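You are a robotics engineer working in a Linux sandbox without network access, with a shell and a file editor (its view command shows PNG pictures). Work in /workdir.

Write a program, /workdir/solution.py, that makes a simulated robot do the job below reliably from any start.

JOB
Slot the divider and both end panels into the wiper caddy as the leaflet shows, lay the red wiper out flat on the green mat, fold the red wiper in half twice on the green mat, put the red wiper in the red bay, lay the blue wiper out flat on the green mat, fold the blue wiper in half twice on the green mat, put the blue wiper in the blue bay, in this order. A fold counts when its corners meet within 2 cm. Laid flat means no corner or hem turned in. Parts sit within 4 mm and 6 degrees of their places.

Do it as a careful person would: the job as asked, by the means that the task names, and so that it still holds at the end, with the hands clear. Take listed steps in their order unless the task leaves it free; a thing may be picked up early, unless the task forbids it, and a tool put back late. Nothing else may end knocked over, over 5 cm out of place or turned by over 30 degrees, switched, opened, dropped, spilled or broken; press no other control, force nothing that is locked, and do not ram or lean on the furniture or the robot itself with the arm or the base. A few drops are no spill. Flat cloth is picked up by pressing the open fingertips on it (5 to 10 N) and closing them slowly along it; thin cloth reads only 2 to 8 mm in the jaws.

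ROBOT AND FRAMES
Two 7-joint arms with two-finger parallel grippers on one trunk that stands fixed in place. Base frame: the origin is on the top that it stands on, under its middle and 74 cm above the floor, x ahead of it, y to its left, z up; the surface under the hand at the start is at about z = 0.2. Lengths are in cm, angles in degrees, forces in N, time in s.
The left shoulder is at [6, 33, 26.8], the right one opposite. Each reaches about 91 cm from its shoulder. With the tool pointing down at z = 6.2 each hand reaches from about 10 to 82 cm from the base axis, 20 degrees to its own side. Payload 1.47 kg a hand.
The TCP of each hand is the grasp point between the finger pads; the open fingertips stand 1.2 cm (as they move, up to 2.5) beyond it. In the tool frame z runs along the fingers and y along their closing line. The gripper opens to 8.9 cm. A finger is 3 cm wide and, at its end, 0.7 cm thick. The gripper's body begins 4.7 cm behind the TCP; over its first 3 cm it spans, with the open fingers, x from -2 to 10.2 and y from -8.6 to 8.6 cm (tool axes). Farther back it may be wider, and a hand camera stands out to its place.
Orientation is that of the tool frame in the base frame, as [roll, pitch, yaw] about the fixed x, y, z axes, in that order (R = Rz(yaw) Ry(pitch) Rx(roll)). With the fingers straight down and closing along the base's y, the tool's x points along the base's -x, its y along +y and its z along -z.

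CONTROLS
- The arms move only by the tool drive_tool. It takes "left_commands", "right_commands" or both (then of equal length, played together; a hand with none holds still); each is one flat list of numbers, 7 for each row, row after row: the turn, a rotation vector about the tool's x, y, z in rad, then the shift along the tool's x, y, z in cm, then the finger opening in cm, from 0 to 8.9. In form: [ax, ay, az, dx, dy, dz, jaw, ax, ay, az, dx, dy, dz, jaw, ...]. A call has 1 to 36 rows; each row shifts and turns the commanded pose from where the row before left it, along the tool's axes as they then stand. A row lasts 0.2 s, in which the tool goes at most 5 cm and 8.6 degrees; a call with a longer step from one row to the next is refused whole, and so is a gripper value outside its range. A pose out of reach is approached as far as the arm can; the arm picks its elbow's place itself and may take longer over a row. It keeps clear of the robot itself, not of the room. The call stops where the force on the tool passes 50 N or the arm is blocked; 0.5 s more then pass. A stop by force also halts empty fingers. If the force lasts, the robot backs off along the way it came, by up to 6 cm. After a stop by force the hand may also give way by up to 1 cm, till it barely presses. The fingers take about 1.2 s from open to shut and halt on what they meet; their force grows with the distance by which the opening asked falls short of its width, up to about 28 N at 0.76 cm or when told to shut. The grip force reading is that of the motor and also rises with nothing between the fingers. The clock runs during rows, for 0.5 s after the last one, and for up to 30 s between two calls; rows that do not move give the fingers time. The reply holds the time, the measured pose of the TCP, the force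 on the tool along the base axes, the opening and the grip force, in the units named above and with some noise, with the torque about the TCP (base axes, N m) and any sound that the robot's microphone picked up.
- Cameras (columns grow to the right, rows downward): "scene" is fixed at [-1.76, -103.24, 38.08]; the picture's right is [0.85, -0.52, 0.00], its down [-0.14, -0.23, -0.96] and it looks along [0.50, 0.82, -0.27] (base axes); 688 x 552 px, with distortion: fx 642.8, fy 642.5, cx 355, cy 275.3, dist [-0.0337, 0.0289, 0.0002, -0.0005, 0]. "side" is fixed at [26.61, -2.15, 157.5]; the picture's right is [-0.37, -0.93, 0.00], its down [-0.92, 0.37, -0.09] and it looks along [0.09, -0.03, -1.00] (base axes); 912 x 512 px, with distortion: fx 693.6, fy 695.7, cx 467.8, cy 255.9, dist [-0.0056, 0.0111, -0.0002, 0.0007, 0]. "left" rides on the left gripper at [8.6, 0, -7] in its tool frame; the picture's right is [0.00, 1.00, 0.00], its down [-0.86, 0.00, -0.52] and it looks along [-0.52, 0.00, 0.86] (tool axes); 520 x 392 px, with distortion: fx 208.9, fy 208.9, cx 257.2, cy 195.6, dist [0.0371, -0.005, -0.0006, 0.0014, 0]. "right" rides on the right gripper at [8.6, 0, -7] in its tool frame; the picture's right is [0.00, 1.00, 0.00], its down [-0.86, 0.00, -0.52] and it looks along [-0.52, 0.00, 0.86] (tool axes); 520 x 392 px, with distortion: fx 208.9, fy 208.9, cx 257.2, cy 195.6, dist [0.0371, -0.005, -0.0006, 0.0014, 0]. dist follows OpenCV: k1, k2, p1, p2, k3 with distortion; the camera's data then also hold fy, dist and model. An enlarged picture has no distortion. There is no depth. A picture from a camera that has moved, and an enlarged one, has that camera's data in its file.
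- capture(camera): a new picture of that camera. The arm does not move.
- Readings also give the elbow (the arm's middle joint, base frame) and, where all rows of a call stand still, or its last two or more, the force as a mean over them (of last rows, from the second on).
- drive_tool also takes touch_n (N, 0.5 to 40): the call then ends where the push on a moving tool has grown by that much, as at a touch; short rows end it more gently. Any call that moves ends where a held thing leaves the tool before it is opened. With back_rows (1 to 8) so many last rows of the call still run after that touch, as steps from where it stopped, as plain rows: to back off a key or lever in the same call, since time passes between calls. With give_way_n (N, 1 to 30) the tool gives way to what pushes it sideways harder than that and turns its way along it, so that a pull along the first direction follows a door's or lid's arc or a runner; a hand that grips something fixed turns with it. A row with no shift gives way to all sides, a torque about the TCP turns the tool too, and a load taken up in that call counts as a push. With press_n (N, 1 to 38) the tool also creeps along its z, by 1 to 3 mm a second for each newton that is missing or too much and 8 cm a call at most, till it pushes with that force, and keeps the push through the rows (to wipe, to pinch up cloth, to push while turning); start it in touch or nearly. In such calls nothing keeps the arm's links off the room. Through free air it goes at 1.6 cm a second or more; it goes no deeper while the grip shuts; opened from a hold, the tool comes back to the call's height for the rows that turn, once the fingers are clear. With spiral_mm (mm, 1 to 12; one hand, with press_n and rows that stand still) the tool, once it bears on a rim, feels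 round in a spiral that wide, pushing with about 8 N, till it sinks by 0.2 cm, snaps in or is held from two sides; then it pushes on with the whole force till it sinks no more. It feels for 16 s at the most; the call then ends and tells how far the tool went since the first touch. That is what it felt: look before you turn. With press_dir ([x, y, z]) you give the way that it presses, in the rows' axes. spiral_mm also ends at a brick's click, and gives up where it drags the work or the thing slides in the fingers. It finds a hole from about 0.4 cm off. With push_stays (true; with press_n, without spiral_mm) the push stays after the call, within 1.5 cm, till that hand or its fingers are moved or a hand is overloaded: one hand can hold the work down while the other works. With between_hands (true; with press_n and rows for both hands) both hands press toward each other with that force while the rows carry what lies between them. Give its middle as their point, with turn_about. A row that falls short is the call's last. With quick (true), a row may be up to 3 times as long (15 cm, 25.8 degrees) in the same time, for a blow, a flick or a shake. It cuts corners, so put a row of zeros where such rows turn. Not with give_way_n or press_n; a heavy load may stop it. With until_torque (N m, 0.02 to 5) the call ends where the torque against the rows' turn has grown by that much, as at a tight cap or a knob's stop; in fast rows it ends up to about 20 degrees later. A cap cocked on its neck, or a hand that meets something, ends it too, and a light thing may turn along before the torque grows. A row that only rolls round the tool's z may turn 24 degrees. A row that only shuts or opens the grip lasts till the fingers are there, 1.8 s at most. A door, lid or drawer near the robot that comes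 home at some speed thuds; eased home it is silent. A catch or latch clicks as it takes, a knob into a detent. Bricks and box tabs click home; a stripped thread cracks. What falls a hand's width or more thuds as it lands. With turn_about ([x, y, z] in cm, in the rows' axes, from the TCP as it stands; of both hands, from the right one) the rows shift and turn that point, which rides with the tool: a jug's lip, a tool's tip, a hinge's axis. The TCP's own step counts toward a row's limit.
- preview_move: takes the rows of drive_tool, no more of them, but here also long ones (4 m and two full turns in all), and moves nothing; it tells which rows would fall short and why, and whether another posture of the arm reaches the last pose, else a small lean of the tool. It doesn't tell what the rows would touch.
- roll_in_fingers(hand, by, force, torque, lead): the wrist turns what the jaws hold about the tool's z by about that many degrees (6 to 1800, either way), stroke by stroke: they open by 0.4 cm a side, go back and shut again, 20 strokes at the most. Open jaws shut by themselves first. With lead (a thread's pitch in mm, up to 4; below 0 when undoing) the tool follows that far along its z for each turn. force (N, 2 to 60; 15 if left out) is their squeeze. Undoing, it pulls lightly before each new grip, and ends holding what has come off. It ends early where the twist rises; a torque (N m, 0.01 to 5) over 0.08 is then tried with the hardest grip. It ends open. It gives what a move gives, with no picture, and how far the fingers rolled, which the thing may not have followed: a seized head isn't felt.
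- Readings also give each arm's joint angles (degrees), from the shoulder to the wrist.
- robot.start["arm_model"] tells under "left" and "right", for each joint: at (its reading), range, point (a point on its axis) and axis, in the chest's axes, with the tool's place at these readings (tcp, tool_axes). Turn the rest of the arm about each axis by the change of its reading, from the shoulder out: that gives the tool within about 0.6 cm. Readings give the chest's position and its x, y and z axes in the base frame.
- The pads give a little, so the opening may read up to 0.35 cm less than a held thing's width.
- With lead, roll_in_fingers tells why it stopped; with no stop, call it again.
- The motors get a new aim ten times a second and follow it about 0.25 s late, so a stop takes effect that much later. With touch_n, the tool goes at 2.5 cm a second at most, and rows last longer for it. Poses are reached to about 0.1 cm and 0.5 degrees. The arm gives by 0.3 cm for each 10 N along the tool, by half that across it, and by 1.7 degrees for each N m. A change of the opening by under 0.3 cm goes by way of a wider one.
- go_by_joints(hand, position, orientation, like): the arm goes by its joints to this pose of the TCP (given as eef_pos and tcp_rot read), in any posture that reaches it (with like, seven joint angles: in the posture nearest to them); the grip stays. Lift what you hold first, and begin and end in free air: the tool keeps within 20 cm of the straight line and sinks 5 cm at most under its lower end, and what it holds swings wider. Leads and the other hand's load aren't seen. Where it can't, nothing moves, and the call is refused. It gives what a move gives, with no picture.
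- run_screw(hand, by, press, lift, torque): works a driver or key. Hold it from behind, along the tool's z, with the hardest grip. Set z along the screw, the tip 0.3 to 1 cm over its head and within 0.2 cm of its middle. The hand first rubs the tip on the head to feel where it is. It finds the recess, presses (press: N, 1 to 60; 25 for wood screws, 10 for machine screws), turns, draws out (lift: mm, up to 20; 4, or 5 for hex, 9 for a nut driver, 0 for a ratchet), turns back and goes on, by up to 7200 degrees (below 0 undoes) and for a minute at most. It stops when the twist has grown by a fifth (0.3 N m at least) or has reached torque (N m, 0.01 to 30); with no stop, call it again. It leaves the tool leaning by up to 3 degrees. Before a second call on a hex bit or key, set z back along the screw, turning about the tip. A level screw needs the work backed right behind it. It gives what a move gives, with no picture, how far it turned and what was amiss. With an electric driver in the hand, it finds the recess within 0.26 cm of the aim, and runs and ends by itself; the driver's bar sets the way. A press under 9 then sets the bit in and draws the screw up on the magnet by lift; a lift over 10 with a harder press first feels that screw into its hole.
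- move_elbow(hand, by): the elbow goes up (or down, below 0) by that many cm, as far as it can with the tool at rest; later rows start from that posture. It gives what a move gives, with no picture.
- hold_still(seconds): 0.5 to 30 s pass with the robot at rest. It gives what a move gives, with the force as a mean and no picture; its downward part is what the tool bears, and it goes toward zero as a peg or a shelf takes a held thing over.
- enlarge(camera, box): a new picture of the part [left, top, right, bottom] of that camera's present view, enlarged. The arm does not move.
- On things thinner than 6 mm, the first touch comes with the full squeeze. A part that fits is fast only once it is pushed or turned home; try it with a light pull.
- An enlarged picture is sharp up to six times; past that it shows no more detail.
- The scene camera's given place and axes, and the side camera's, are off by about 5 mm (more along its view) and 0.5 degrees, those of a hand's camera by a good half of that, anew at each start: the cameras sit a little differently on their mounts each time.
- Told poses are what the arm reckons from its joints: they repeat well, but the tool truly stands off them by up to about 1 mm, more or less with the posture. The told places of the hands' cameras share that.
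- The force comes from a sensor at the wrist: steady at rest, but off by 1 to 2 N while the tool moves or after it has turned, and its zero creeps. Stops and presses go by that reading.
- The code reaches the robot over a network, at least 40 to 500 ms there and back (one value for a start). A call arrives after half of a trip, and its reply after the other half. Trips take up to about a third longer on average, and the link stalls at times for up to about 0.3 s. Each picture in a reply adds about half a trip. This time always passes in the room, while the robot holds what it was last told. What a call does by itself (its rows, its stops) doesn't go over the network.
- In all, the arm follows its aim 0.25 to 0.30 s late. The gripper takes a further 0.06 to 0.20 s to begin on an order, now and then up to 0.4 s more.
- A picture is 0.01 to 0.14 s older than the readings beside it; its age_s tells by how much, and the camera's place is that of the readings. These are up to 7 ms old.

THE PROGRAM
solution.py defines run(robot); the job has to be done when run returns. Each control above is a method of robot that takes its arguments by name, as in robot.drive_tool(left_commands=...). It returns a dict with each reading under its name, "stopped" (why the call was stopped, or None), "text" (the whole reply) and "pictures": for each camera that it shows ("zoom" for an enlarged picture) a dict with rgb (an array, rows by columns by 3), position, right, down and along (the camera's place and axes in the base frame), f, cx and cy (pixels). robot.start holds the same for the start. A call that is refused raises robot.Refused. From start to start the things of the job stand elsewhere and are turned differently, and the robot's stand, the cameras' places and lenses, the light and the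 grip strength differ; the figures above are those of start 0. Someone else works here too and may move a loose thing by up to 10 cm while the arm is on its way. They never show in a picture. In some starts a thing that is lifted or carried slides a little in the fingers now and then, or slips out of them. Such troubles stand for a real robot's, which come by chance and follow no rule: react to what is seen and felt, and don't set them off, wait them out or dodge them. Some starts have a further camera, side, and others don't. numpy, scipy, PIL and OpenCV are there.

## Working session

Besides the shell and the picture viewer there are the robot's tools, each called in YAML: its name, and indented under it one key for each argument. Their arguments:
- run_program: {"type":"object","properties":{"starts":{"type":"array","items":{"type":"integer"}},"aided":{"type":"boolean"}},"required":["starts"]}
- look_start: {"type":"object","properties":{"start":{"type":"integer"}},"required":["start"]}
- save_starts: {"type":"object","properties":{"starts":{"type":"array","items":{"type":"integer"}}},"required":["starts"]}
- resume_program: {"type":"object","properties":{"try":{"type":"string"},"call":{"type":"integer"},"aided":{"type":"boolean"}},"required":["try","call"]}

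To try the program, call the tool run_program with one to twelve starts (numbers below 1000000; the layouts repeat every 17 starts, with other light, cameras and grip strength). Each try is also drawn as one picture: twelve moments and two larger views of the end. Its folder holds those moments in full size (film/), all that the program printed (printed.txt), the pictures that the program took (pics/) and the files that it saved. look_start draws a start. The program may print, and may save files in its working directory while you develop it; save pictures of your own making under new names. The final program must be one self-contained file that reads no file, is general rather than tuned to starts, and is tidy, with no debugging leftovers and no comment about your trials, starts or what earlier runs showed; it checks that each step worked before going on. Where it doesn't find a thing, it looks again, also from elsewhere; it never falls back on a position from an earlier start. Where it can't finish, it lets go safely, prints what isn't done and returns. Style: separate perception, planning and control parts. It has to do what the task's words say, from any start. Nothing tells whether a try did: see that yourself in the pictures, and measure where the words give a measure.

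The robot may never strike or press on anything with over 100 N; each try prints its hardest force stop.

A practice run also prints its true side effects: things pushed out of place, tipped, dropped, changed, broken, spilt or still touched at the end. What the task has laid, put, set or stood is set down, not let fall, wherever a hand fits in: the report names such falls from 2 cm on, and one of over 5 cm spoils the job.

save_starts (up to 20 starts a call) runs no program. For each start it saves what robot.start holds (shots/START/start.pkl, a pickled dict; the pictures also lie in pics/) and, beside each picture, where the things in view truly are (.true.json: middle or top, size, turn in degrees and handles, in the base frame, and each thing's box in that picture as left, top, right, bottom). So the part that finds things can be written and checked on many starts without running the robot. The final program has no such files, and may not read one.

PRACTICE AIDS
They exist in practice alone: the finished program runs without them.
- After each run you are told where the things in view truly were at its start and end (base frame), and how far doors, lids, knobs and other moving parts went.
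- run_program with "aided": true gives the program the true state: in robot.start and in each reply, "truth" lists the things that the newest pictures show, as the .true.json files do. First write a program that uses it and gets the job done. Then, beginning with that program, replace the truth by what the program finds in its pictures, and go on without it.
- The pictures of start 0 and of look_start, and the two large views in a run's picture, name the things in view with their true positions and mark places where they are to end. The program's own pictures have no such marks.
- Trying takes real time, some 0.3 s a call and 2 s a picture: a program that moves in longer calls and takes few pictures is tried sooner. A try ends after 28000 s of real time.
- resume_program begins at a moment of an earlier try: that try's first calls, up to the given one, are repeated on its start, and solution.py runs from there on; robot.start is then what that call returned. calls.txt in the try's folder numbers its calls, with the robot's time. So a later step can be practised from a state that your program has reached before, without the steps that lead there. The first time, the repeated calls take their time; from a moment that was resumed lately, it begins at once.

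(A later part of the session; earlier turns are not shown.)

```bash
cd /workdir && cat src/f_rig.py
```

```text
# ---------------------------------------------------------------- control: arms and cameras

ZOOM_BOX = [90, 0, 430, 256]
PINCH_PRESS, STROKE_PRESS = 7.0, 4.0


def rows_of(poses):
    rows = []
    for a, b in zip(poses, poses[1:]):
        back = attitude(a).inv()
        rows += [*(back * attitude(b)).as_rotvec(), *back.apply(b[:3] - a[:3]), np.clip(b[6], 0, OPEN)]
    return [float(value) for value in rows]


class Rig:
    """Moves the arms through poses, and takes pictures."""

    def __init__(self, robot):
        self.robot, self.reply, self.at = robot, robot.start, {}
        self.errors = {hand: np.zeros(6) for hand in HANDS}
        self.eyes = [hand for hand in ("right", "left") if is_usable(robot.start["pictures"][hand])]
        for hand in HANDS:
            self.locate(hand, min(OPEN, self.opening(hand)))

    def joints(self, hand):
        return self.reply[hand + "_joint angles"]

    def locate(self, hand, jaw):
        """Take up where a hand is; the last joint tells how its wrist is wound."""
        yaw = azimuth(hand, self.reply[hand + "_eef_pos"]) + SIDE[hand] * (180 + self.joints(hand)[6])
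        self.at[hand] = pose((0, 0), 0, yaw, jaw)
        self.at[hand] = self.measured(hand)

    def measured(self, hand):
        rotation = Rotation.from_euler("xyz", self.reply[hand + "_tcp_rot"], degrees=True)
        return pose_from(self.reply[hand + "_eef_pos"], rotation, self.at[hand])

    def opening(self, hand):
        return self.reply[hand + "_opening"]

    def wrench(self, hand):
        """The force (N) and the torque (N cm) on a tool."""
        return np.array([self.reply[hand + "_force"], 100 * np.asarray(self.reply[hand + "_moment"])])

    def holds(self, hand):
        return self.at[hand][6] == 0 and self.opening(hand) > 0.08

    def steps(self, paths, speed, turn, rows=0):
        """The paths, cut into steps that the hands take together."""
        poses = {hand: [self.at[hand]] for hand in paths}
        for goals in zip(*(np.atleast_2d(path) for path in paths.values())):
            gaps = [goal - poses[hand][-1] for hand, goal in zip(paths, goals)]
            count = max(max(norm(gap[:3]) / speed, (abs(gap[3]) + norm(gap[4:6])) / turn, abs(gap[6]) / OPEN) for gap in gaps)
            count = max(rows, int(np.ceil(count - 1e-3)))
            for hand, gap, goal in zip(paths, gaps, goals):
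                poses[hand] += [goal - gap * k / count for k in reversed(range(count))]
        return {hand: path if len(path) > 1 else path * 2 for hand, path in poses.items()}

    def apart(self, paths):
        """How near the arms come to each other on the paths; starting out from nearer than usual is allowed for."""
        poses = self.steps(paths, speed=4.0, turn=15.0)
        gaps = [clearance({**self.at, **dict(zip(poses, step))}) for step in zip(*poses.values())]
        return min(gaps) + max(0.0, ARMS_APART + 0.3 - gaps[0])

    def can(self, paths):
        """Whether the arms reach all of the paths without meeting each other."""
        if self.apart(paths) < ARMS_APART:
            return False
        poses = self.steps(paths, speed=40.0, turn=70.0)
        try:
            reply = self.robot.preview_move(**{hand + "_commands": rows_of(poses[hand][:37]) for hand in paths})
        except self.robot.Refused:
            return False
        return "fall short" not in reply["text"]

    def move(self, paths, **options):
        """Follow the paths; tells whether a wanted touch ended the move. Only what is being carried must stay in the fingers."""
        goals = {hand: np.atleast_2d(path)[-1] for hand, path in paths.items()}
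        try:
            return self.follow(paths, **options)
        except Slipped:
            if "press_n" not in options and any(goal[6] == 0 for goal in goals.values()):
                raise
            return self.follow(goals, **options)

    def follow(self, paths, speed=4.5, turn=8.0, rows=0, **options):
        if self.apart(paths) < ARMS_APART / 2:
            raise Trouble("the arms would come too close to each other")
        poses = self.steps(paths, speed, turn, rows)
        for first in range(0, len(next(iter(poses.values()))) - 1, 36):
            part = {hand: poses[hand][first:first + 37] for hand in paths}
            try:
                self.reply = self.robot.drive_tool(**{hand + "_commands": rows_of(part[hand]) for hand in part}, **options)
            except self.robot.Refused as refusal:
                raise Trouble(f"a move was refused: {refusal}") from refusal
            stopped, missed = self.reply["stopped"], False
            for hand in part:
                self.at[hand] = part[hand][-1].copy()
                there = self.measured(hand)
                off = norm(there[:3] - self.at[hand][:3]) > 1.2 or norm(there[3:6] - self.at[hand][3:6]) > 6
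                missed |= off and "press_n" not in options
                if stopped or off or "press_n" in options:
                    self.at[hand] = there
            if stopped and "left the tool" in stopped:
                raise Slipped(stopped)
            if stopped and "touch_n" in options:
                return True
            if stopped or missed:
                raise Trouble(stopped or "a pose was out of reach")
        return False

    def shift(self, hands, xy=(0.0, 0.0), dz=0.0, z=None, jaw=None, **options):
        return self.move({hand: moved(self.at[hand], xy, dz, z, jaw) for hand in hands}, **options)

    def routes(self, goals, height=TRAVEL_HEIGHT):
        """Paths to the goals: straight, or by way of each arm's own side where that keeps the arms apart."""
        options = [{hand: route(hand, self.at[hand], goal, height, aside) for hand, goal in goals.items()}
                   for aside in (0.0, 14.0)]
        return max(options, key=lambda paths: round(min(self.apart(paths), ARMS_APART + 2), 1))

    def straighten(self, goals):
        """Bring empty arms that have drifted, or have far to turn, into their natural posture, wound for their goals."""
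        hands = [hand for hand, goal in goals.items()
                 if abs(self.joints(hand)[2]) > 30 or abs(winding(hand, goal) - winding(hand, self.at[hand])) > 70]
        if not hands or any(self.at[hand][6] == 0 for hand in HANDS):
            return
        high = perches(self.at)
        self.move({hand: [moved(self.at[hand], z=max(self.at[hand][2], TRAVEL_HEIGHT)), high[hand]]
                   for hand in (HANDS if self.at["left"][1] - self.at["right"][1] < 36 else hands)})
        for hand in hands:
            p = wound_like(hand, high[hand], goals[hand])
            with contextlib.suppress(self.robot.Refused):
                self.reply = self.robot.go_by_joints(hand=hand, position=p[:3].tolist(), like=list(map(float, natural_posture(hand, p))),
                                                     orientation=attitude(p).as_euler("xyz", degrees=True).tolist())
                self.locate(hand, p[6])
                if not self.reply["stopped"] and norm(self.at[hand] - p) < 2.0:
                    self.at[hand] = p

    def travel(self, goals, height=TRAVEL_HEIGHT):
        self.straighten(goals)
        self.move(self.routes(goals, height))

    def make_room(self, hand, places):
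        """Take the other hand out of the way if it is near any of the places."""
        other = OTHER[hand]
        nearest = max(SIDE[other] * place[1] for place in [self.at[hand], *places])
        if SIDE[other] * self.at[other][1] - nearest < 30 and norm(self.at[other][:2] - resting(other)[:2]) > 3:
            self.move(self.routes({other: resting(other, np.clip(winding(other, self.at[other]), -110, 110))}))

    def prepare(self, paths):
        """Get ready to go down to where the paths begin; tells whether the hands get there and along them."""
        if len(paths) == 1:
            self.make_room(*next(iter(paths.items())))
        elif min(clearance(dict(zip(paths, step))) for step in zip(*paths.values())) < ARMS_APART:
            return False
        above = {hand: moved(path[0], dz=6.0) for hand, path in paths.items()}
        self.straighten(above)
        return self.can({hand: way + paths[hand] for hand, way in self.routes(above).items()})

    def view(self, hand, box=ZOOM_BOX):
        if box is None:
            return View(self.robot.capture(camera=hand)["pictures"][hand], hand, self.errors[hand])
        return View(self.robot.enlarge(camera=hand, box=list(box))["pictures"]["zoom"], hand, self.errors[hand])

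    def look(self, table, target, height, yaws=(0, 90, 180, 270), hands=HANDS, box=ZOOM_BOX):
        """A picture of a place from above, by the camera that gets there most easily."""
        options = []
        for hand, yaw in itertools.product([h for h in self.eyes if h in hands] or self.eyes, yaws):
            p = viewpoint(hand, np.asarray(target, float), height, yaw)
            if table.suits(hand, [p]):
                cost = (norm(p[:3] - self.at[hand][:3]) / 20 + abs(p[3] - self.at[hand][3]) / 40
                        + abs(norm(p[4:6]) - LOOK_PITCH) / 2 + max(0, twist(hand, p) - 130) / 10)
                options.append((cost, hand, p))
        for _, hand, p in sorted(options, key=lambda option: option[0]):
            self.make_room(hand, [p])
            self.straighten({hand: p})
            if self.can(self.routes({hand: p})):
                self.move(self.routes({hand: p}))
                self.shift([hand])
                return self.view(hand, box)
        raise Trouble("no camera gets a view of the place")

    # ------------------------------------------------------------ control: panels in the fingers

    def take_panel(self, hand, grip):
        self.travel({hand: moved(grip, dz=7.0)})
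        if self.move({hand: grip}, speed=1.0, touch_n=8.0):
            raise Trouble("the fingers met something at a panel")
        self.shift([hand], jaw=0.0)
        self.shift([hand], rows=2)
        if not self.holds(hand):
            raise Trouble("the fingers missed a panel")

    def release_panel(self, hand):
        self.shift([hand], jaw=2.5, rows=5)
        self.shift([hand], dz=9.0)

    def carry_panel(self, hand, goal, height):
        """Carry the held panel over to a pose and lower it there; tells whether it met something on the way down."""
        self.move({hand: route(hand, self.at[hand], goal, height)[:-1]}, speed=2.5, turn=6.0)
        self.shift([hand], rows=2)
        return self.move({hand: goal}, speed=0.5, touch_n=5.0)

    def slot_panel(self, hand, way):
        """Take the held panel along its way into a slot; tells whether it got all the way down."""
        if self.carry_panel(hand, way[0], way[-1][2] + 1.0 + CARRY_OVER) or self.move({hand: way[1]}, speed=0.3, touch_n=4.0):
            return False
        free, bottom = self.wrench(hand), way[-1]
        self.move({hand: way[2]}, rows=4, touch_n=8.0)
        self.move({hand: way[3:5]}, turn=1.0)
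        for _ in range(5):
            self.move({hand: bottom}, speed=0.4, touch_n=7.0)
            to_go = self.at[hand][2] - bottom[2] - 1.0
            if not 0.4 < to_go < 3.9:
                break
            ease = np.clip(0.02 * (self.wrench(hand) - free)[0, :2], -0.15, 0.15)
            self.shift([hand], ease, dz=0.1)
            bottom = moved(self.at[hand], z=bottom[2])
        return to_go < 0.8

    def stand_panel(self, hand, place):
        """Stand the held panel on the table again."""
        self.carry_panel(hand, moved(place, dz=3.0, jaw=0.0), place[2] + CARRY_OVER)
        self.move({hand: moved(place, dz=-1.0, jaw=0.0)}, speed=0.4, touch_n=8.0)
        self.release_panel(hand)

    # ------------------------------------------------------------ control: cloth in the fingers

    def touch_down(self, grips, force=PINCH_PRESS):
        """Set the fingertips on the cloth and press."""
        self.travel({hand: moved(p, dz=6.0) for hand, p in grips.items()})
        self.move({hand: [moved(p, dz=1.5), p] for hand, p in grips.items()}, speed=2.5, rows=2)
        self.shift(grips, rows=3, press_n=force)

    def pinch(self, grips, outward):
        """Pinch up the cloth; a hand that comes up empty tries again a little farther in."""
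        for deeper, wider in ((0.0, 0.0), (0.5, -0.6), (1.6, 1.4)):
            self.touch_down({hand: moved(p, -deeper * outward[hand], jaw=p[6] + wider) for hand, p in grips.items()})
            self.shift(grips, dz=-0.01, jaw=0.0, rows=9, press_n=PINCH_PRESS)
            grips = {hand: grips[hand] for hand in self.empty_handed(grips)}
            if not grips:
                return
            self.shift(grips, dz=2.0, jaw=3.0)
        raise Trouble("the pinch missed the cloth")

    def empty_handed(self, hands):
        """Lift a little; gives the hands that hold nothing."""
        self.shift(hands, rows=2)
        with contextlib.suppress(Trouble):
            self.shift(hands, dz=1.2, rows=3)
        return [hand for hand in hands if not self.holds(hand)]

    def sweep_up(self, paths):
        """Pinch with the inner fingers at rest, so that the outer ones push all layers of an edge up against them."""
        self.touch_down({hand: path[0] for hand, path in paths.items()})
        for stage in zip(*(path[1:] for path in paths.values())):
            self.move({hand: moved(p, z=self.at[hand][2]) for hand, p in zip(paths, stage)}, rows=11, press_n=PINCH_PRESS)
        if self.empty_handed(paths):
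            raise Trouble("the pinch missed the cloth")

    def tauten(self, most, force=2.5):
        """Draw the hands apart till the cloth between them pulls; gives how far each one went."""
        gap = self.at["left"][:2] - self.at["right"][:2]
        self.move({hand: moved(self.at[hand], SIDE[hand] * most * unit(gap)) for hand in HANDS}, speed=0.3, touch_n=force)
        if not all(self.holds(hand) for hand in HANDS):
            raise Trouble("the wiper slipped from a hand")
        return (norm(self.at["left"][:2] - self.at["right"][:2]) - norm(gap)) / 2 - 0.1

    def release_cloth(self, hands):
        self.shift(hands, jaw=3.0, rows=4)
        self.shift(hands, dz=6.0)

    def smooth_out(self, outward, width, pull):
        """Open on the mat, the inner finger at rest, so that the outer one irons the pinch flat; then draw the layer out."""
        self.shift(outward, rows=3, press_n=STROKE_PRESS)
        self.move({hand: moved(self.at[hand], way * width / 2, jaw=width) for hand, way in outward.items()},
                  rows=10, press_n=STROKE_PRESS)
        if pull:
            self.move({hand: moved(self.at[hand], way * pull) for hand, way in outward.items()}, rows=4, press_n=STROKE_PRESS)
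        self.shift(outward, dz=6.0)

    def stroke(self, paths):
        """Slide the uppermost layer of cloth with the fingertips."""
        self.touch_down({hand: start for hand, (start, _) in paths.items()}, force=STROKE_PRESS)
        self.move({hand: self.at[hand] + end - start for hand, (start, end) in paths.items()}, speed=0.5, rows=3, press_n=STROKE_PRESS)
        self.shift(paths, dz=6.0)
```

```bash
cd /workdir && sed -n 240,385p src/e_plan.py
```

```text
            cost = (abs(pitch) / 6 + abs(offset) / 2 + abs(ends[0][3] - ends[1][3]) / 90 + 3 * (hand == "left")
                    + sum(abs(strain(hand, p)) + max(0, twist(hand, p) - 110) / 15 for p in ends))
            ways.append((cost, (hand, take, put, pitch, offset)))
    return [way for _, way in sorted(ways, key=lambda way: way[0])]


# ---------------------------------------------------------------- planning: holding and stroking cloth

TIP = 2.5
PINCH_INSET = 1.8
HEM_PINCH, TIP_PINCH = (4.2, 3.0), (4.4, 3.3)
STROKE_JAW, STROKE_INSET = 0.4, 2.9


def fingertips_at(hand, xy, z, yaw, jaw, tilt=(0.0, 0.0)):
    """A pose, leaned as far as the arm needs, with the fingertips where an upright hand would have them."""
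    p = eased(hand, pose(xy, z, yaw, jaw, tilt))
    p[:3] -= TIP * (attitude(p).apply([0, 0, 1.0]) + [0, 0, 1])
    p[2] += np.sin(np.radians(norm(p[4:6])))
    return p


@dataclass
class Pinch:
    """Where the jaws shut on a wiper, which way its edge lies from there, and how far off that is.
    The hand leans away from the other one by its splay, and turns by its skew once the wiper is up."""
    place: np.ndarray
    outward: np.ndarray
    width: float
    depth: float
    splay: float = 0.0
    skew: float = 0.0


def hem_pinch(point, u, inward, size, inset=PINCH_INSET, splay=0.0):
    return Pinch(point + inset * u + size[1] * inward, -inward, *size, splay)


def tip_pinch(tip):
    return Pinch(tip.point + TIP_PINCH[1] * tip.inward, -tip.inward, *TIP_PINCH)


def on_one_layer(pinch, tip, surface, deeper):
    """The pinch, moved in from a square tip till no edge runs under the fingers, so that it takes one layer only."""
    if abs(tip.angle - 90) > 16 or tip.roughness > 0.3:
        return pinch
    reach = pinch.width / 2 + 0.5

    def cost(shift):
        under = patch(pinch.place + shift * tip.inward, pinch.outward, (-reach, reach), (-1.4, 1.4))
        return max(surface.clutter(under), 0.06) + shift / 40

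    return replace(pinch, place=pinch.place + min(np.arange(deeper, 6.1, 0.75), key=cost) * tip.inward)


def pair_pinches(first, second, is_hem, surface, deeper):
    """Pinches at two tips: across the hem between them at a square corner, else across the tip."""
    u, pinches = unit(second.point - first.point), []
    for tip, arm, side in ((first, first.forward, 1), (second, second.backward, -1)):
        square = is_hem and tip.angle > 68 and arm @ u * side > 0.87
        pinch = hem_pinch(tip.point, arm, side * across(arm), HEM_PINCH) if square else tip_pinch(tip)
        pinch.skew = float(wrap(heading(u) - 90 - heading(pinch.outward))) if is_hem else 0.0
        pinches.append(on_one_layer(pinch, tip, surface, deeper))
    return pinches


@dataclass
class Hold:
    """Both hands on one edge of a wiper. Its frame has y along that edge."""
    frame: Frame
    pinches: dict
    yaws: dict
    spread: float = 0.0

    def offset(self, hand):
        y = self.frame.into(self.pinches[hand].place)[1]
        return y + np.sign(y) * self.spread

    def turn(self, frame):
        return wrap(frame.angle - self.frame.angle)

    def pose(self, hand, frame, x, z, lean=0.0, raised=1.0, jaw=0.0):
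        pinch, y = self.pinches[hand], self.offset(hand)
        yaw = self.yaws[hand] + self.turn(frame) + raised * pinch.skew
        tilt = leaning(along(yaw), np.sign(y * along(yaw) @ frame.axes[1]) * pinch.splay) + leaning(frame.axes[0], lean)
        return fingertips_at(hand, frame.out([x, y]), z, yaw, jaw, tilt)

    def paths(self, frame, way):
        """The hands' paths that take the held edge through (x, z) or (x, z, lean) in a frame."""
        return {hand: [self.pose(hand, frame, *stage) for stage in way] for hand in HANDS}

    def grips(self):
        return {hand: self.pose(hand, self.frame, 0.0, TIP_ON_CLOTH, raised=0.0, jaw=pinch.width) for hand, pinch in self.pinches.items()}

    def fits(self, table):
        """Whether the hands have room at the grips, and reach them with no more lean than is meant."""
        grips = self.grips()
        return (all(abs(norm(p[4:6]) - abs(self.pinches[hand].splay)) < 0.6 and table.suits(hand, [p]) for hand, p in grips.items())
                and clearance(grips) > ARMS_APART)

    def lifting(self, frame, x, lean=0.0):
        """From the pinch to hanging free over a place."""
        between = Frame((self.frame.origin + frame.origin) / 2, self.frame.angle + self.turn(frame) / 2)
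        stages = (self.frame, 0.0, 7.0, 0.0, 0.0), (between, 0.0, 18.0, 0.0, 0.5), (frame, 0.0, 30.0), (frame, x, 30.0, lean)
        return {hand: [self.pose(hand, *stage) for stage in stages] for hand in HANDS}

    def outward(self, frame):
        return {hand: along(heading(pinch.outward) + self.turn(frame)) for hand, pinch in self.pinches.items()}

    def gap(self):
        return abs(self.offset("left") - self.offset("right"))


def holds(frame, pinches):
    """The holds with these pinches, those with the cameras outboard first."""
    options = []
    for hand, pinch in pinches.items():
        outboard = frame.angle - 90 * np.sign(frame.into(pinch.place)[1])
        yaws = [wound(hand, frame.origin, heading(pinch.outward) + flip) for flip in (90, -90)]
        options.append(sorted(yaws, key=lambda yaw: max(100, abs(wrap(yaw + pinch.skew - outboard))) + twist(hand, pose(frame.origin, 0, yaw, 0)) / 9))
    return [Hold(frame, pinches, dict(zip(pinches, yaws))) for yaws in itertools.product(*options)]


def stroking_ways(table, strokes, at):
    """Each hand's poses at the start and the end of one or two strokes (start, shift), easiest first."""
    def choices(hand, start, shift):
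        for turn in range(0, 360, 45):
            yaw = wound(hand, start, table.mat.frame.angle + turn)
            path = [fingertips_at(hand, xy, TIP_ON_CLOTH, yaw, STROKE_JAW) for xy in (start, start + shift)]
            if table.suits(hand, path) and all(strain(hand, p) == 0 and norm(p[4:6]) < 16 for p in path):
                cost = abs(yaw - at[hand][3]) / 60 + max(0, twist(hand, path[0]) - 110) / 15 + sum(norm(p[4:6]) for p in path) / 5
                yield cost + norm(start - SHOULDER[hand]) / 10, hand, path

    options = []
    for hands in itertools.permutations(HANDS, len(strokes)):
        for chosen in itertools.product(*(choices(hand, *stroke) for hand, stroke in zip(hands, strokes))):
            paths = {hand: path for _, hand, path in chosen}
            gap = min(clearance({hand: paths[hand][k] for hand in HANDS}) for k in (0, 1)) if len(paths) > 1 else 6.0
            if gap > 3.0:
                options.append((sum(cost for cost, _, _ in chosen) - min(gap, 6.0), paths))
    return [paths for _, paths in sorted(options, key=lambda option: option[0])[:4]]


# ---------------------------------------------------------------- planning: laying a wiper flat

SPLAYS = ((0, 0), (12, 0), (0, 12), (12, 12), (21, 0), (0, 21), (21, -9), (-9, 21), (19, 19))
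```

```bash
cd /workdir && cat src/g_job.py
```

```text
# ---------------------------------------------------------------- the job: survey and assembly

class Job:
    def __init__(self, robot):
        self.rig, self.table = Rig(robot), Table()
        self.loose = []

    def retry(self, step, *arguments, tries=3):
        for attempt in range(tries):
            try:
                return step(*arguments)
            except Trouble as trouble:
                self.let_go()
                if attempt == tries - 1:
                    raise trouble

    def let_go(self):
        """Set down whatever the hands hold, open them and lift them clear."""
        rig = self.rig
        shut, holding = [hand for hand in HANDS if rig.at[hand][6] == 0], list(filter(rig.holds, HANDS))
        steps = []
        if holding and self.table.mat:
            spot, _ = self.table.spot()
            middle = np.mean([rig.at[hand][:2] for hand in holding], 0)
            if max(rig.at[hand][2] for hand in holding) > 7:
                steps.append(lambda: rig.shift(holding, z=32.0, speed=2.5))
                steps.append(lambda: rig.shift(holding, spot.origin - middle, speed=2.5))
            steps.append(lambda: rig.shift(holding, z=3.4, speed=0.5, touch_n=6.0))
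        steps.append(lambda: shut and rig.shift(shut, jaw=3.5, rows=4))
        steps += [lambda hand=hand: rig.at[hand][2] < TRAVEL_HEIGHT and rig.shift([hand], z=TRAVEL_HEIGHT) for hand in HANDS]
        for step in steps:
            with contextlib.suppress(Trouble):
                step()

    def survey(self):
        """Find the caddy, and by its labels the true place of each hand's camera."""
        rig, table, views = self.rig, self.table, []
        rig.travel({hand: viewpoint(hand, np.array([34.0, 30.0 * SIDE[hand]]), 44, 20 * SIDE[hand])
                    for hand in HANDS}, height=30.0)
        sightings = itertools.chain(
            (rig.view(hand, None) for hand in rig.eyes),
            (rig.look(table, (36.0, y), 44, box=None) for y in (-45.0, -15.0, 15.0, 45.0)))
        table.caddy = next(filter(None, map(find_caddy, sightings)), None)
        if table.caddy is None:
            raise Trouble("the caddy was not found")
        for hand in rig.eyes:
            stations = ((90, 27), (180, 36), (270, 27)) if hand == rig.eyes[0] else ((90, 32),)
            for turn, height in stations:
                try:
                    views.append(rig.look(table, table.caddy.origin, height, [table.caddy.angle + SIDE[hand] * turn], [hand]))
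                except Trouble:
                    continue
                if len(views) == 1:
                    table.caddy = find_caddy(views[0]) or table.caddy
        table.caddy, errors = fit_caddy(views, table.caddy, hands=sorted({view.hand for view in views}))
        rig.errors.update(errors)

    def look_over_mat(self, shift=0.0):
        """Measure the mat and find the panels that stand about."""
        rig, table = self.rig, self.table
        views = [rig.look(table, table.caddy.out([-9.0 + shift, 27.0 + 5 * k]), 40,
                          [table.caddy.angle + turn, table.caddy.angle + turn + 180], box=None)
                 for k, turn in enumerate((270, 0))]
        table.mat = find_mat(views, table.caddy)
        self.loose = find_panels(views, table.beside_caddy)

    def choose_panel(self, kind, slot):
        """A standing panel of a kind; for the far slot the farther one of two."""
        for shift in (0.0, -8.0, 6.0, -14.0, None):
            standing = [p for p in self.loose if p.score > 0.42]
            fitting = [p for p in standing if p.kind == kind]
            if fitting and (shift is None or sum(p.kind == "divider" for p in standing) == (kind == "divider")):
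                return max(fitting[:2 if slot > 0 else 1], key=lambda p: p.frame.origin[0])
            if shift is not None:
                with contextlib.suppress(Trouble):
                    self.look_over_mat(shift)
        raise Trouble(f"no standing {kind} was found")

    def inspect(self, hand, panel, yaw):
        """Look down on a panel; gives it as it stands now."""
        view = self.rig.look(self.table, panel.frame.origin - 2.5 * along(yaw), panel.top + 19.0,
                             [yaw, yaw + 180, yaw + 90, yaw - 90], [hand])
        return measure_panel(view, panel)

    def is_seated(self, kind, slot):
        """Look into the caddy, take up where it stands now, and tell whether the panel sits in its slot."""
        rig, table = self.rig, self.table
        view = rig.look(table, table.caddy.out([0.5 * slot, 0.0]), 33.0, [table.caddy.angle + 90, table.caddy.angle + 270])
        caddy = follow_caddy(view, table.caddy, "red" if slot < 0 else "blue")
        table.caddy, _ = fit_caddy([view], caddy)
        goal = seated(table, kind, slot)
        found = measure_panel(view, goal)
        return (found.score > 0.3 and norm(found.frame.origin - goal.frame.origin) < 0.6
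                and abs(wrap(found.frame.angle - goal.frame.angle, 180)) < 3)

    def plan_transfer(self, panel, goal, others, ends):
        """The hand, its hold on the panel, its pose at the pick and its way to the goal."""
        rig = self.rig
        for (hand, take, put, pitch, offset), end in itertools.product(transfers(self.table, panel, goal, others), ends):
            pick, place = panel_grip(hand, panel, take, pitch, offset), panel_grip(hand, goal, put, pitch, offset)
            way = way_into_slot(place, goal, end) if end else [place]
            if rig.prepare({hand: [pick, *route(hand, pick, way[0], place[2] + CARRY_OVER), *way[1:]]}):
                return hand, (take, pitch, offset), pick, way
        return None

    def pick_up(self, panel, hand, hold, pick, way):
        """Look at the panel once more and take it; gives the pose of the pick."""
        panel = self.inspect(hand, panel, pick[3])
        if panel.score < 0.42:
            raise Trouble(f"the {panel.kind} has been moved")
        pick = panel_grip(hand, panel, *hold)
        self.rig.make_room(hand, [pick, way[0]])
        self.rig.take_panel(hand, pick)
        return pick

    def clear_round(self, panel, others):
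        """Stand the nearest of the other panels elsewhere."""
        for other in sorted(others, key=panel.distance):
            rest = [p for p in [panel, *others] if p is not other]
            plan = panel.distance(other) < 10 and self.plan_transfer(other, set_aside(self.table, other, rest), rest, (0,))
            if plan:
                self.pick_up(other, *plan)
                self.rig.stand_panel(plan[0], plan[3][0])
                return
        raise Trouble(f"the {panel.kind} is out of reach")

    def insert(self, kind, slot, ends):
        rig, panel = self.rig, self.choose_panel(kind, slot)
        others, self.loose = [p for p in self.loose if p is not panel and p.score > 0.42], []
        plan = self.plan_transfer(panel, seated(self.table, kind, slot), others, ends)
        if plan is None:
            self.clear_round(panel, others)
            return
        hand, way, pick = plan[0], plan[3], self.pick_up(panel, *plan)
        if not rig.slot_panel(hand, way):
            rig.stand_panel(hand, pick)
            raise Trouble(f"the {kind} does not go into its slot")
        rig.release_panel(hand)
        self.loose = others

    def fit_panel(self, kind, slot):
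        for ends in ((1, -1), (-1, 1)) * 3:
            try:
                self.insert(kind, slot, ends)
            except Trouble:
                self.let_go()
            if self.retry(self.is_seated, kind, slot):
                return
        raise Trouble(f"a {kind} is not in its slot")

    # ------------------------------------------------------------ the job: laying a wiper flat

    def see_wiper(self, colour):
        """The wiper's outline from above, looked for round the mat if it is not where it was."""
        rig, table = self.rig, self.table
        spot, _ = table.spot()
        beside = [table.mat.frame.out([x, 14.0]) for x in (12.0, 26.0)]
        places = [table.sighted[colour]] if colour in table.sighted else []
        for place in places + beside + [spot.origin, table.mat.frame.out([15.0, 30.0])]:
            outline = None
            for height in (40, 40, 48):
                try:
                    view = rig.look(table, place, height, spot.angle + np.arange(0, 360, 90), box=None)
                except Trouble:
                    break
                outline = find_wiper(view, colour, table.beside_caddy)
                if outline is None:
                    break
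                if outline.whole and norm(outline.middle - place) < 8:
                    outline = find_wiper(rig.view(view.hand, view.box_round(outline)), colour, table.beside_caddy) or outline
                    break
                place = outline.middle
            if outline is not None:
                table.sighted[colour] = outline.middle
                return outline
        raise Trouble(f"the {colour} wiper was not found")

    def workable(self, paths):
        """Whether the hands have room and reach for their paths; if so, they are ready for them."""
        return all(self.table.suits(hand, path) for hand, path in paths.items()) and self.rig.prepare(paths)

    def stroke(self, strokes):
        """Make the strokes together; tells whether the hands reach them."""
        for paths in stroking_ways(self.table, strokes, self.rig.at):
            if self.workable(paths):
                self.rig.stroke(paths)
                return True
        return False

    def hang(self, hold, frame, most, x=0.0, lean=0.0):
        """Let the pinched wiper hang free, and draw it taut between the hands."""
        paths = hold.lifting(frame, x, lean)
        self.rig.move({hand: path[:1] for hand, path in paths.items()}, speed=2.0)
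        self.rig.move({hand: path[1:] for hand, path in paths.items()}, speed=2.5, turn=5.0)
        hold.spread = self.rig.tauten(most)

    def lay_from_tip(self, colour, outline, past):
        """Hang the wiper from one tip and lay it out along the mat."""
        rig, table = self.rig, self.table
        for tip in likely_corners(outline, past.trail, past.setbacks):
            pinch = on_one_layer(tip_pinch(tip), tip, outline.surface, 0.0)
            for hand, grip, way, ahead in kite_ways(table, pinch, rig.at)[:3]:
                if rig.prepare({hand: [grip, *way]}):
                    rig.pinch({hand: grip}, {hand: pinch.outward})
                    table.sighted[colour], past.trail = (way[4][:2] + way[-1][:2]) / 2, None
                    rig.move({hand: way[:4]}, speed=3.5)
                    rig.move({hand: way[4:]}, speed=2.2)
                    rig.release_cloth([hand])
                    past.laid(-ahead, "tip")
                    return
        raise Trouble("no tip of the wiper is in reach")

    def lay_from_pair(self, colour, pinches, is_hem, past):
        """Hang the wiper from two tips and lay it out across the mat; tells whether the hands reach these."""
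        rig = self.rig
        for hold, way, spot in spreading_ways(self.table, pinches, is_hem):
            (x, _, lean), spread = way[0], max(0.0, (24.0 if is_hem else 32.0) - hold.gap()) / 2
            grips, lifting, laying = hold.grips(), hold.lifting(spot, x, lean), replace(hold, spread=spread).paths(spot, way)
            if self.workable({hand: [grips[hand], *lifting[hand], *laying[hand]] for hand in HANDS}):
                rig.pinch(grips, hold.outward(hold.frame))
                self.table.sighted[colour], past.trail = spot.origin, None
                self.hang(hold, spot, spread + 2.0, x, lean)
                rig.move(hold.paths(spot, way[1:]), speed=1.8)
                rig.release_cloth(HANDS)
                past.laid(np.sign(x) * along(spot.angle), "hem" if is_hem else "ends")
                return True
        return False

    def lay_anew(self, colour, outline, past):
        """Lay the wiper from two tips, or else from one. Where that does not open it, take it otherwise than before."""
        if past.hem_lays < (3 if outline.cover < 0.6 else 6):
            deeper = 4.5 * (past.hem_lays in (3, 5))
            for _, first, second, is_hem in tip_pairs(outline, past.trail, past.hung_from)[past.setbacks:past.setbacks + 4]:
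                if self.lay_from_pair(colour, pair_pinches(first, second, is_hem, outline.surface, deeper), is_hem, past):
                    return
        self.lay_from_tip(colour, outline, past)

    def slide(self, colour, sheet, past):
        """Draw an open wiper along the mat; tells whether there was a slide to make."""
        for side, shift in slides_for(self.table, sheet, past) if past.slides < 4 + (sheet.fault < 1.35) else ():
            past.slides += 1
            if self.stroke(slide_strokes(sheet, side, shift)):
                self.table.sighted[colour] = sheet.frame.origin + shift
                return True
            past.slides -= 1
        return False

    def flatten(self, colour):
        """Work on the wiper till it lies flat on the mat; gives it as it lies."""
        past = Progress()
        for _ in range(36):
            try:
                outline = self.see_wiper(colour)
                sheet = read_sheet(outline)
                if lies_flat(self.table, outline, sheet, past.slides):
                    return sheet
                if not self.slide(colour, sheet, past):
                    self.lay_anew(colour, outline, past)
            except Trouble:
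                self.let_go()
                past.setbacks += 1
        raise Trouble(f"the {colour} wiper does not come to lie flat")

    # ------------------------------------------------------------ the job: folding and stowing

    def choose_fold(self, options):
        """The first hold and frame with which the hands get through a fold."""
        for hold, frame in options:
            grips, lifting, laying = hold.grips(), hold.lifting(frame, 0.0), hold.paths(frame, FOLD_OUT + ((9.0, 3.4),))
            if self.workable({hand: [grips[hand], *lifting[hand], *laying[hand]] for hand in HANDS}):
                return hold, frame
        raise Trouble("the hands do not reach the end of the wiper")

    def landed_corners(self, colour, hold, frame, width):
        """The two corners of the hanging wiper's lower end, which lies on the mat near the given frame."""
        rig, corners = self.rig, []
        rig.shift(HANDS)
        for side, hand in zip((1, -1), sorted(HANDS, key=hold.offset, reverse=True)):
            view = rig.view(hand if hand in rig.eyes else OTHER[hand], None)
            outline = find_wiper(view, colour, lambda xy: norm(xy - frame.out([8.0, 0.0])) < 30)
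            if outline is None:
                raise Trouble("the wiper is not in sight")
            corners.append(outline.farthest(along(frame.angle + 180 - 45 * side), frame.out([0, side * width / 2]), 8.0))
        if abs(norm(corners[0].point - corners[1].point) - width) > 2.5:
            raise Trouble("the lower end of the wiper did not land straight")
        return corners

    def double_over(self, colour, hold, frame, width, doubling):
        """Hang the wiper from the pinched end, lay the lower half down and bring the upper half back over it.
        Gives the frame of the ends, with x toward the crease, and where the lower corners lie."""
        rig = self.rig
        self.table.sighted[colour] = frame.out([12.0, 0.0])
        self.hang(hold, frame, 2.0)
        rig.move(hold.paths(frame, FOLD_OUT), speed=1.5)
        corners = self.landed_corners(colour, hold, Frame(frame.out([6.0, 0.0]), frame.angle), width)
        end = edge_frame(*corners)
        rig.move(hold.paths(end, [(doubling.held + x, z) for x, z in doubling.way]), speed=1.5)
        rig.smooth_out(hold.outward(end), doubling.opening, doubling.pull)
        self.table.sighted[colour] = end.out([WIPER / 4, 0.0])
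        return end, [corner.point for corner in corners]

    def true_up(self, colour, end, landed, size, good, enough):
        """Check a fold, and stroke its upper layer into place where that is off; gives the outline."""
        for strokes_left in (2, 1, 0):
            outline = self.see_wiper(colour)
            stacks = [read_stack(outline, corner, end) for corner in landed]
            spread, misfit = max(stack.spread for stack in stacks), np.abs(np.ptp(end.into(outline.points), axis=0) - size).max()
            if spread < good and misfit < 1.2 or spread > 3.2 or misfit > 3.5 or not strokes_left:
                break
            strokes = truing_strokes(outline, stacks, end, -0.2)
            if not self.stroke(strokes) and not any([self.stroke([stroke]) for stroke in strokes if norm(stroke[1]) > 0.4]):
                break
        if spread > enough or misfit > enough + 0.5 or self.table.on_mat(outline) < 0.85:
            raise Trouble("the corners of the fold do not meet")
        return outline

    def fold_once(self, colour, sheet, enough):
        """Gives the outline of the wiper folded once, and the way to its crease."""
        hold, frame = self.choose_fold(first_folds(self.table, sheet))
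        self.rig.pinch(hold.grips(), hold.outward(hold.frame))
        end, landed = self.double_over(colour, hold, frame, WIPER, FIRST_FOLD)
        return self.true_up(colour, end, landed, (WIPER / 2, WIPER), 0.7, enough), along(end.angle)

    def fold_again(self, colour, outline, creaseward, enough):
        """Gives the way to the second crease."""
        corners = outline.box(outline.turn())
        hold, frame = self.choose_fold(second_folds(self.table, corners, creaseward))
        self.rig.sweep_up(end_sweeps(hold))
        end, landed = self.double_over(colour, hold, frame, WIPER / 2, SECOND_FOLD)
        self.true_up(colour, end, landed, (WIPER / 2, WIPER / 2), 1.1, enough)
        return along(end.angle)

    def look_into_bay(self, colour):
        bay = self.table.bay(colour)
        return self.rig.look(self.table, bay.origin, 33.0, [bay.angle + 90, bay.angle + 270])

    def stow(self, colour, creaseward):
        """Take the folded wiper by its crease and lay it into its bay."""
        rig, table = self.rig, self.table
        self.retry(self.find_caddy_again, colour)
        outline = self.see_wiper(colour)
        corners = outline.box(outline.turn())
        crease = max(map(edge_frame, corners, corners[1:] + corners[:1]), key=lambda edge: edge.origin @ creaseward)
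        for hand, sweep, way, ahead in stowing_ways(table, colour, crease):
            if rig.prepare({hand: sweep[:1] + way}):
                rig.sweep_up({hand: sweep})
                rig.move({hand: way[:2]}, speed=2.0)
                rig.move({hand: way[2:3]}, speed=2.0, turn=5.0)
                rig.move({hand: way[3:]}, speed=1.2)
                rig.shift([hand], 1.2 * ahead, jaw=3.0, rows=5)
                rig.shift([hand], z=TRAVEL_HEIGHT + 3)
                return
        raise Trouble(f"the {colour} bay is out of reach")

    def find_caddy_again(self, colour):
        view = self.look_into_bay(colour)
        self.table.caddy, _ = fit_caddy([view], follow_caddy(view, self.table.caddy, colour), [colour])

    def bay_content(self, colour):
        """The outline of the wiper in its bay, or None if the bay shows no more than its label."""
        bay = self.table.bay(colour)
        outline = find_wiper(self.look_into_bay(colour), colour, lambda xy: norm(xy - bay.origin) < 12)
        return outline if outline and not is_label(outline, bay) else None

    def unstow(self, colour):
        """Take the wiper out of its bay and back to the mat."""
        rig = self.rig
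        for hand, grip, way in unstowing_ways(self.table, colour):
            if rig.prepare({hand: [grip, *way]}):
                rig.pinch({hand: grip}, {hand: along(grip[3] + 90)})
                rig.move({hand: way}, speed=2.0)
                rig.release_cloth([hand])
                self.table.sighted[colour] = way[-1][:2]
                return
        raise Trouble(f"the {colour} bay is out of reach")

    def put_away(self, colour):
        """Flatten, fold and stow a wiper; what goes wrong on the way is done over from the start."""
        for enough in (1.3, 1.4, 1.5, 1.6, 1.7, 1.9):
            sheet = self.flatten(colour)
            try:
                creaseward = self.fold_again(colour, *self.fold_once(colour, sheet, enough), enough)
            except Trouble:
                self.let_go()
                continue
            try:
                self.stow(colour, creaseward)
            except Trouble:
                self.let_go()
            outline = self.retry(self.bay_content, colour)
            if outline and lies_folded(outline, self.table.bay(colour), enough):
                return
            if outline:
                self.retry(self.unstow, colour)
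        raise Trouble(f"the {colour} wiper does not come to lie folded in its bay")

    def park(self):
        self.let_go()
        with contextlib.suppress(Trouble):
            self.rig.move(self.rig.routes({hand: wound_like(hand, resting(hand), self.rig.at[hand]) for hand in HANDS}))

    def steps(self):
        yield "find the caddy", lambda: self.retry(self.survey)
        for kind, slot in SLOTS:
            yield f"slot in the {kind} at {slot:+.0f} cm", lambda kind=kind, slot=slot: self.fit_panel(kind, slot)
        yield "measure the cleared mat", lambda: self.retry(self.look_over_mat)
        for colour in BAY_AT:
            yield f"flatten, fold and stow the {colour} wiper", lambda colour=colour: self.put_away(colour)


def run(robot):
    job = Job(robot)
    to_do = list(job.steps())
    try:
        while to_do:
            to_do[0][1]()
            del to_do[0]
    except Trouble as trouble:
        print(f"Stopped: {trouble}. Not done: {'; '.join(name for name, _ in to_do)}.")
    finally:
        job.park()
```

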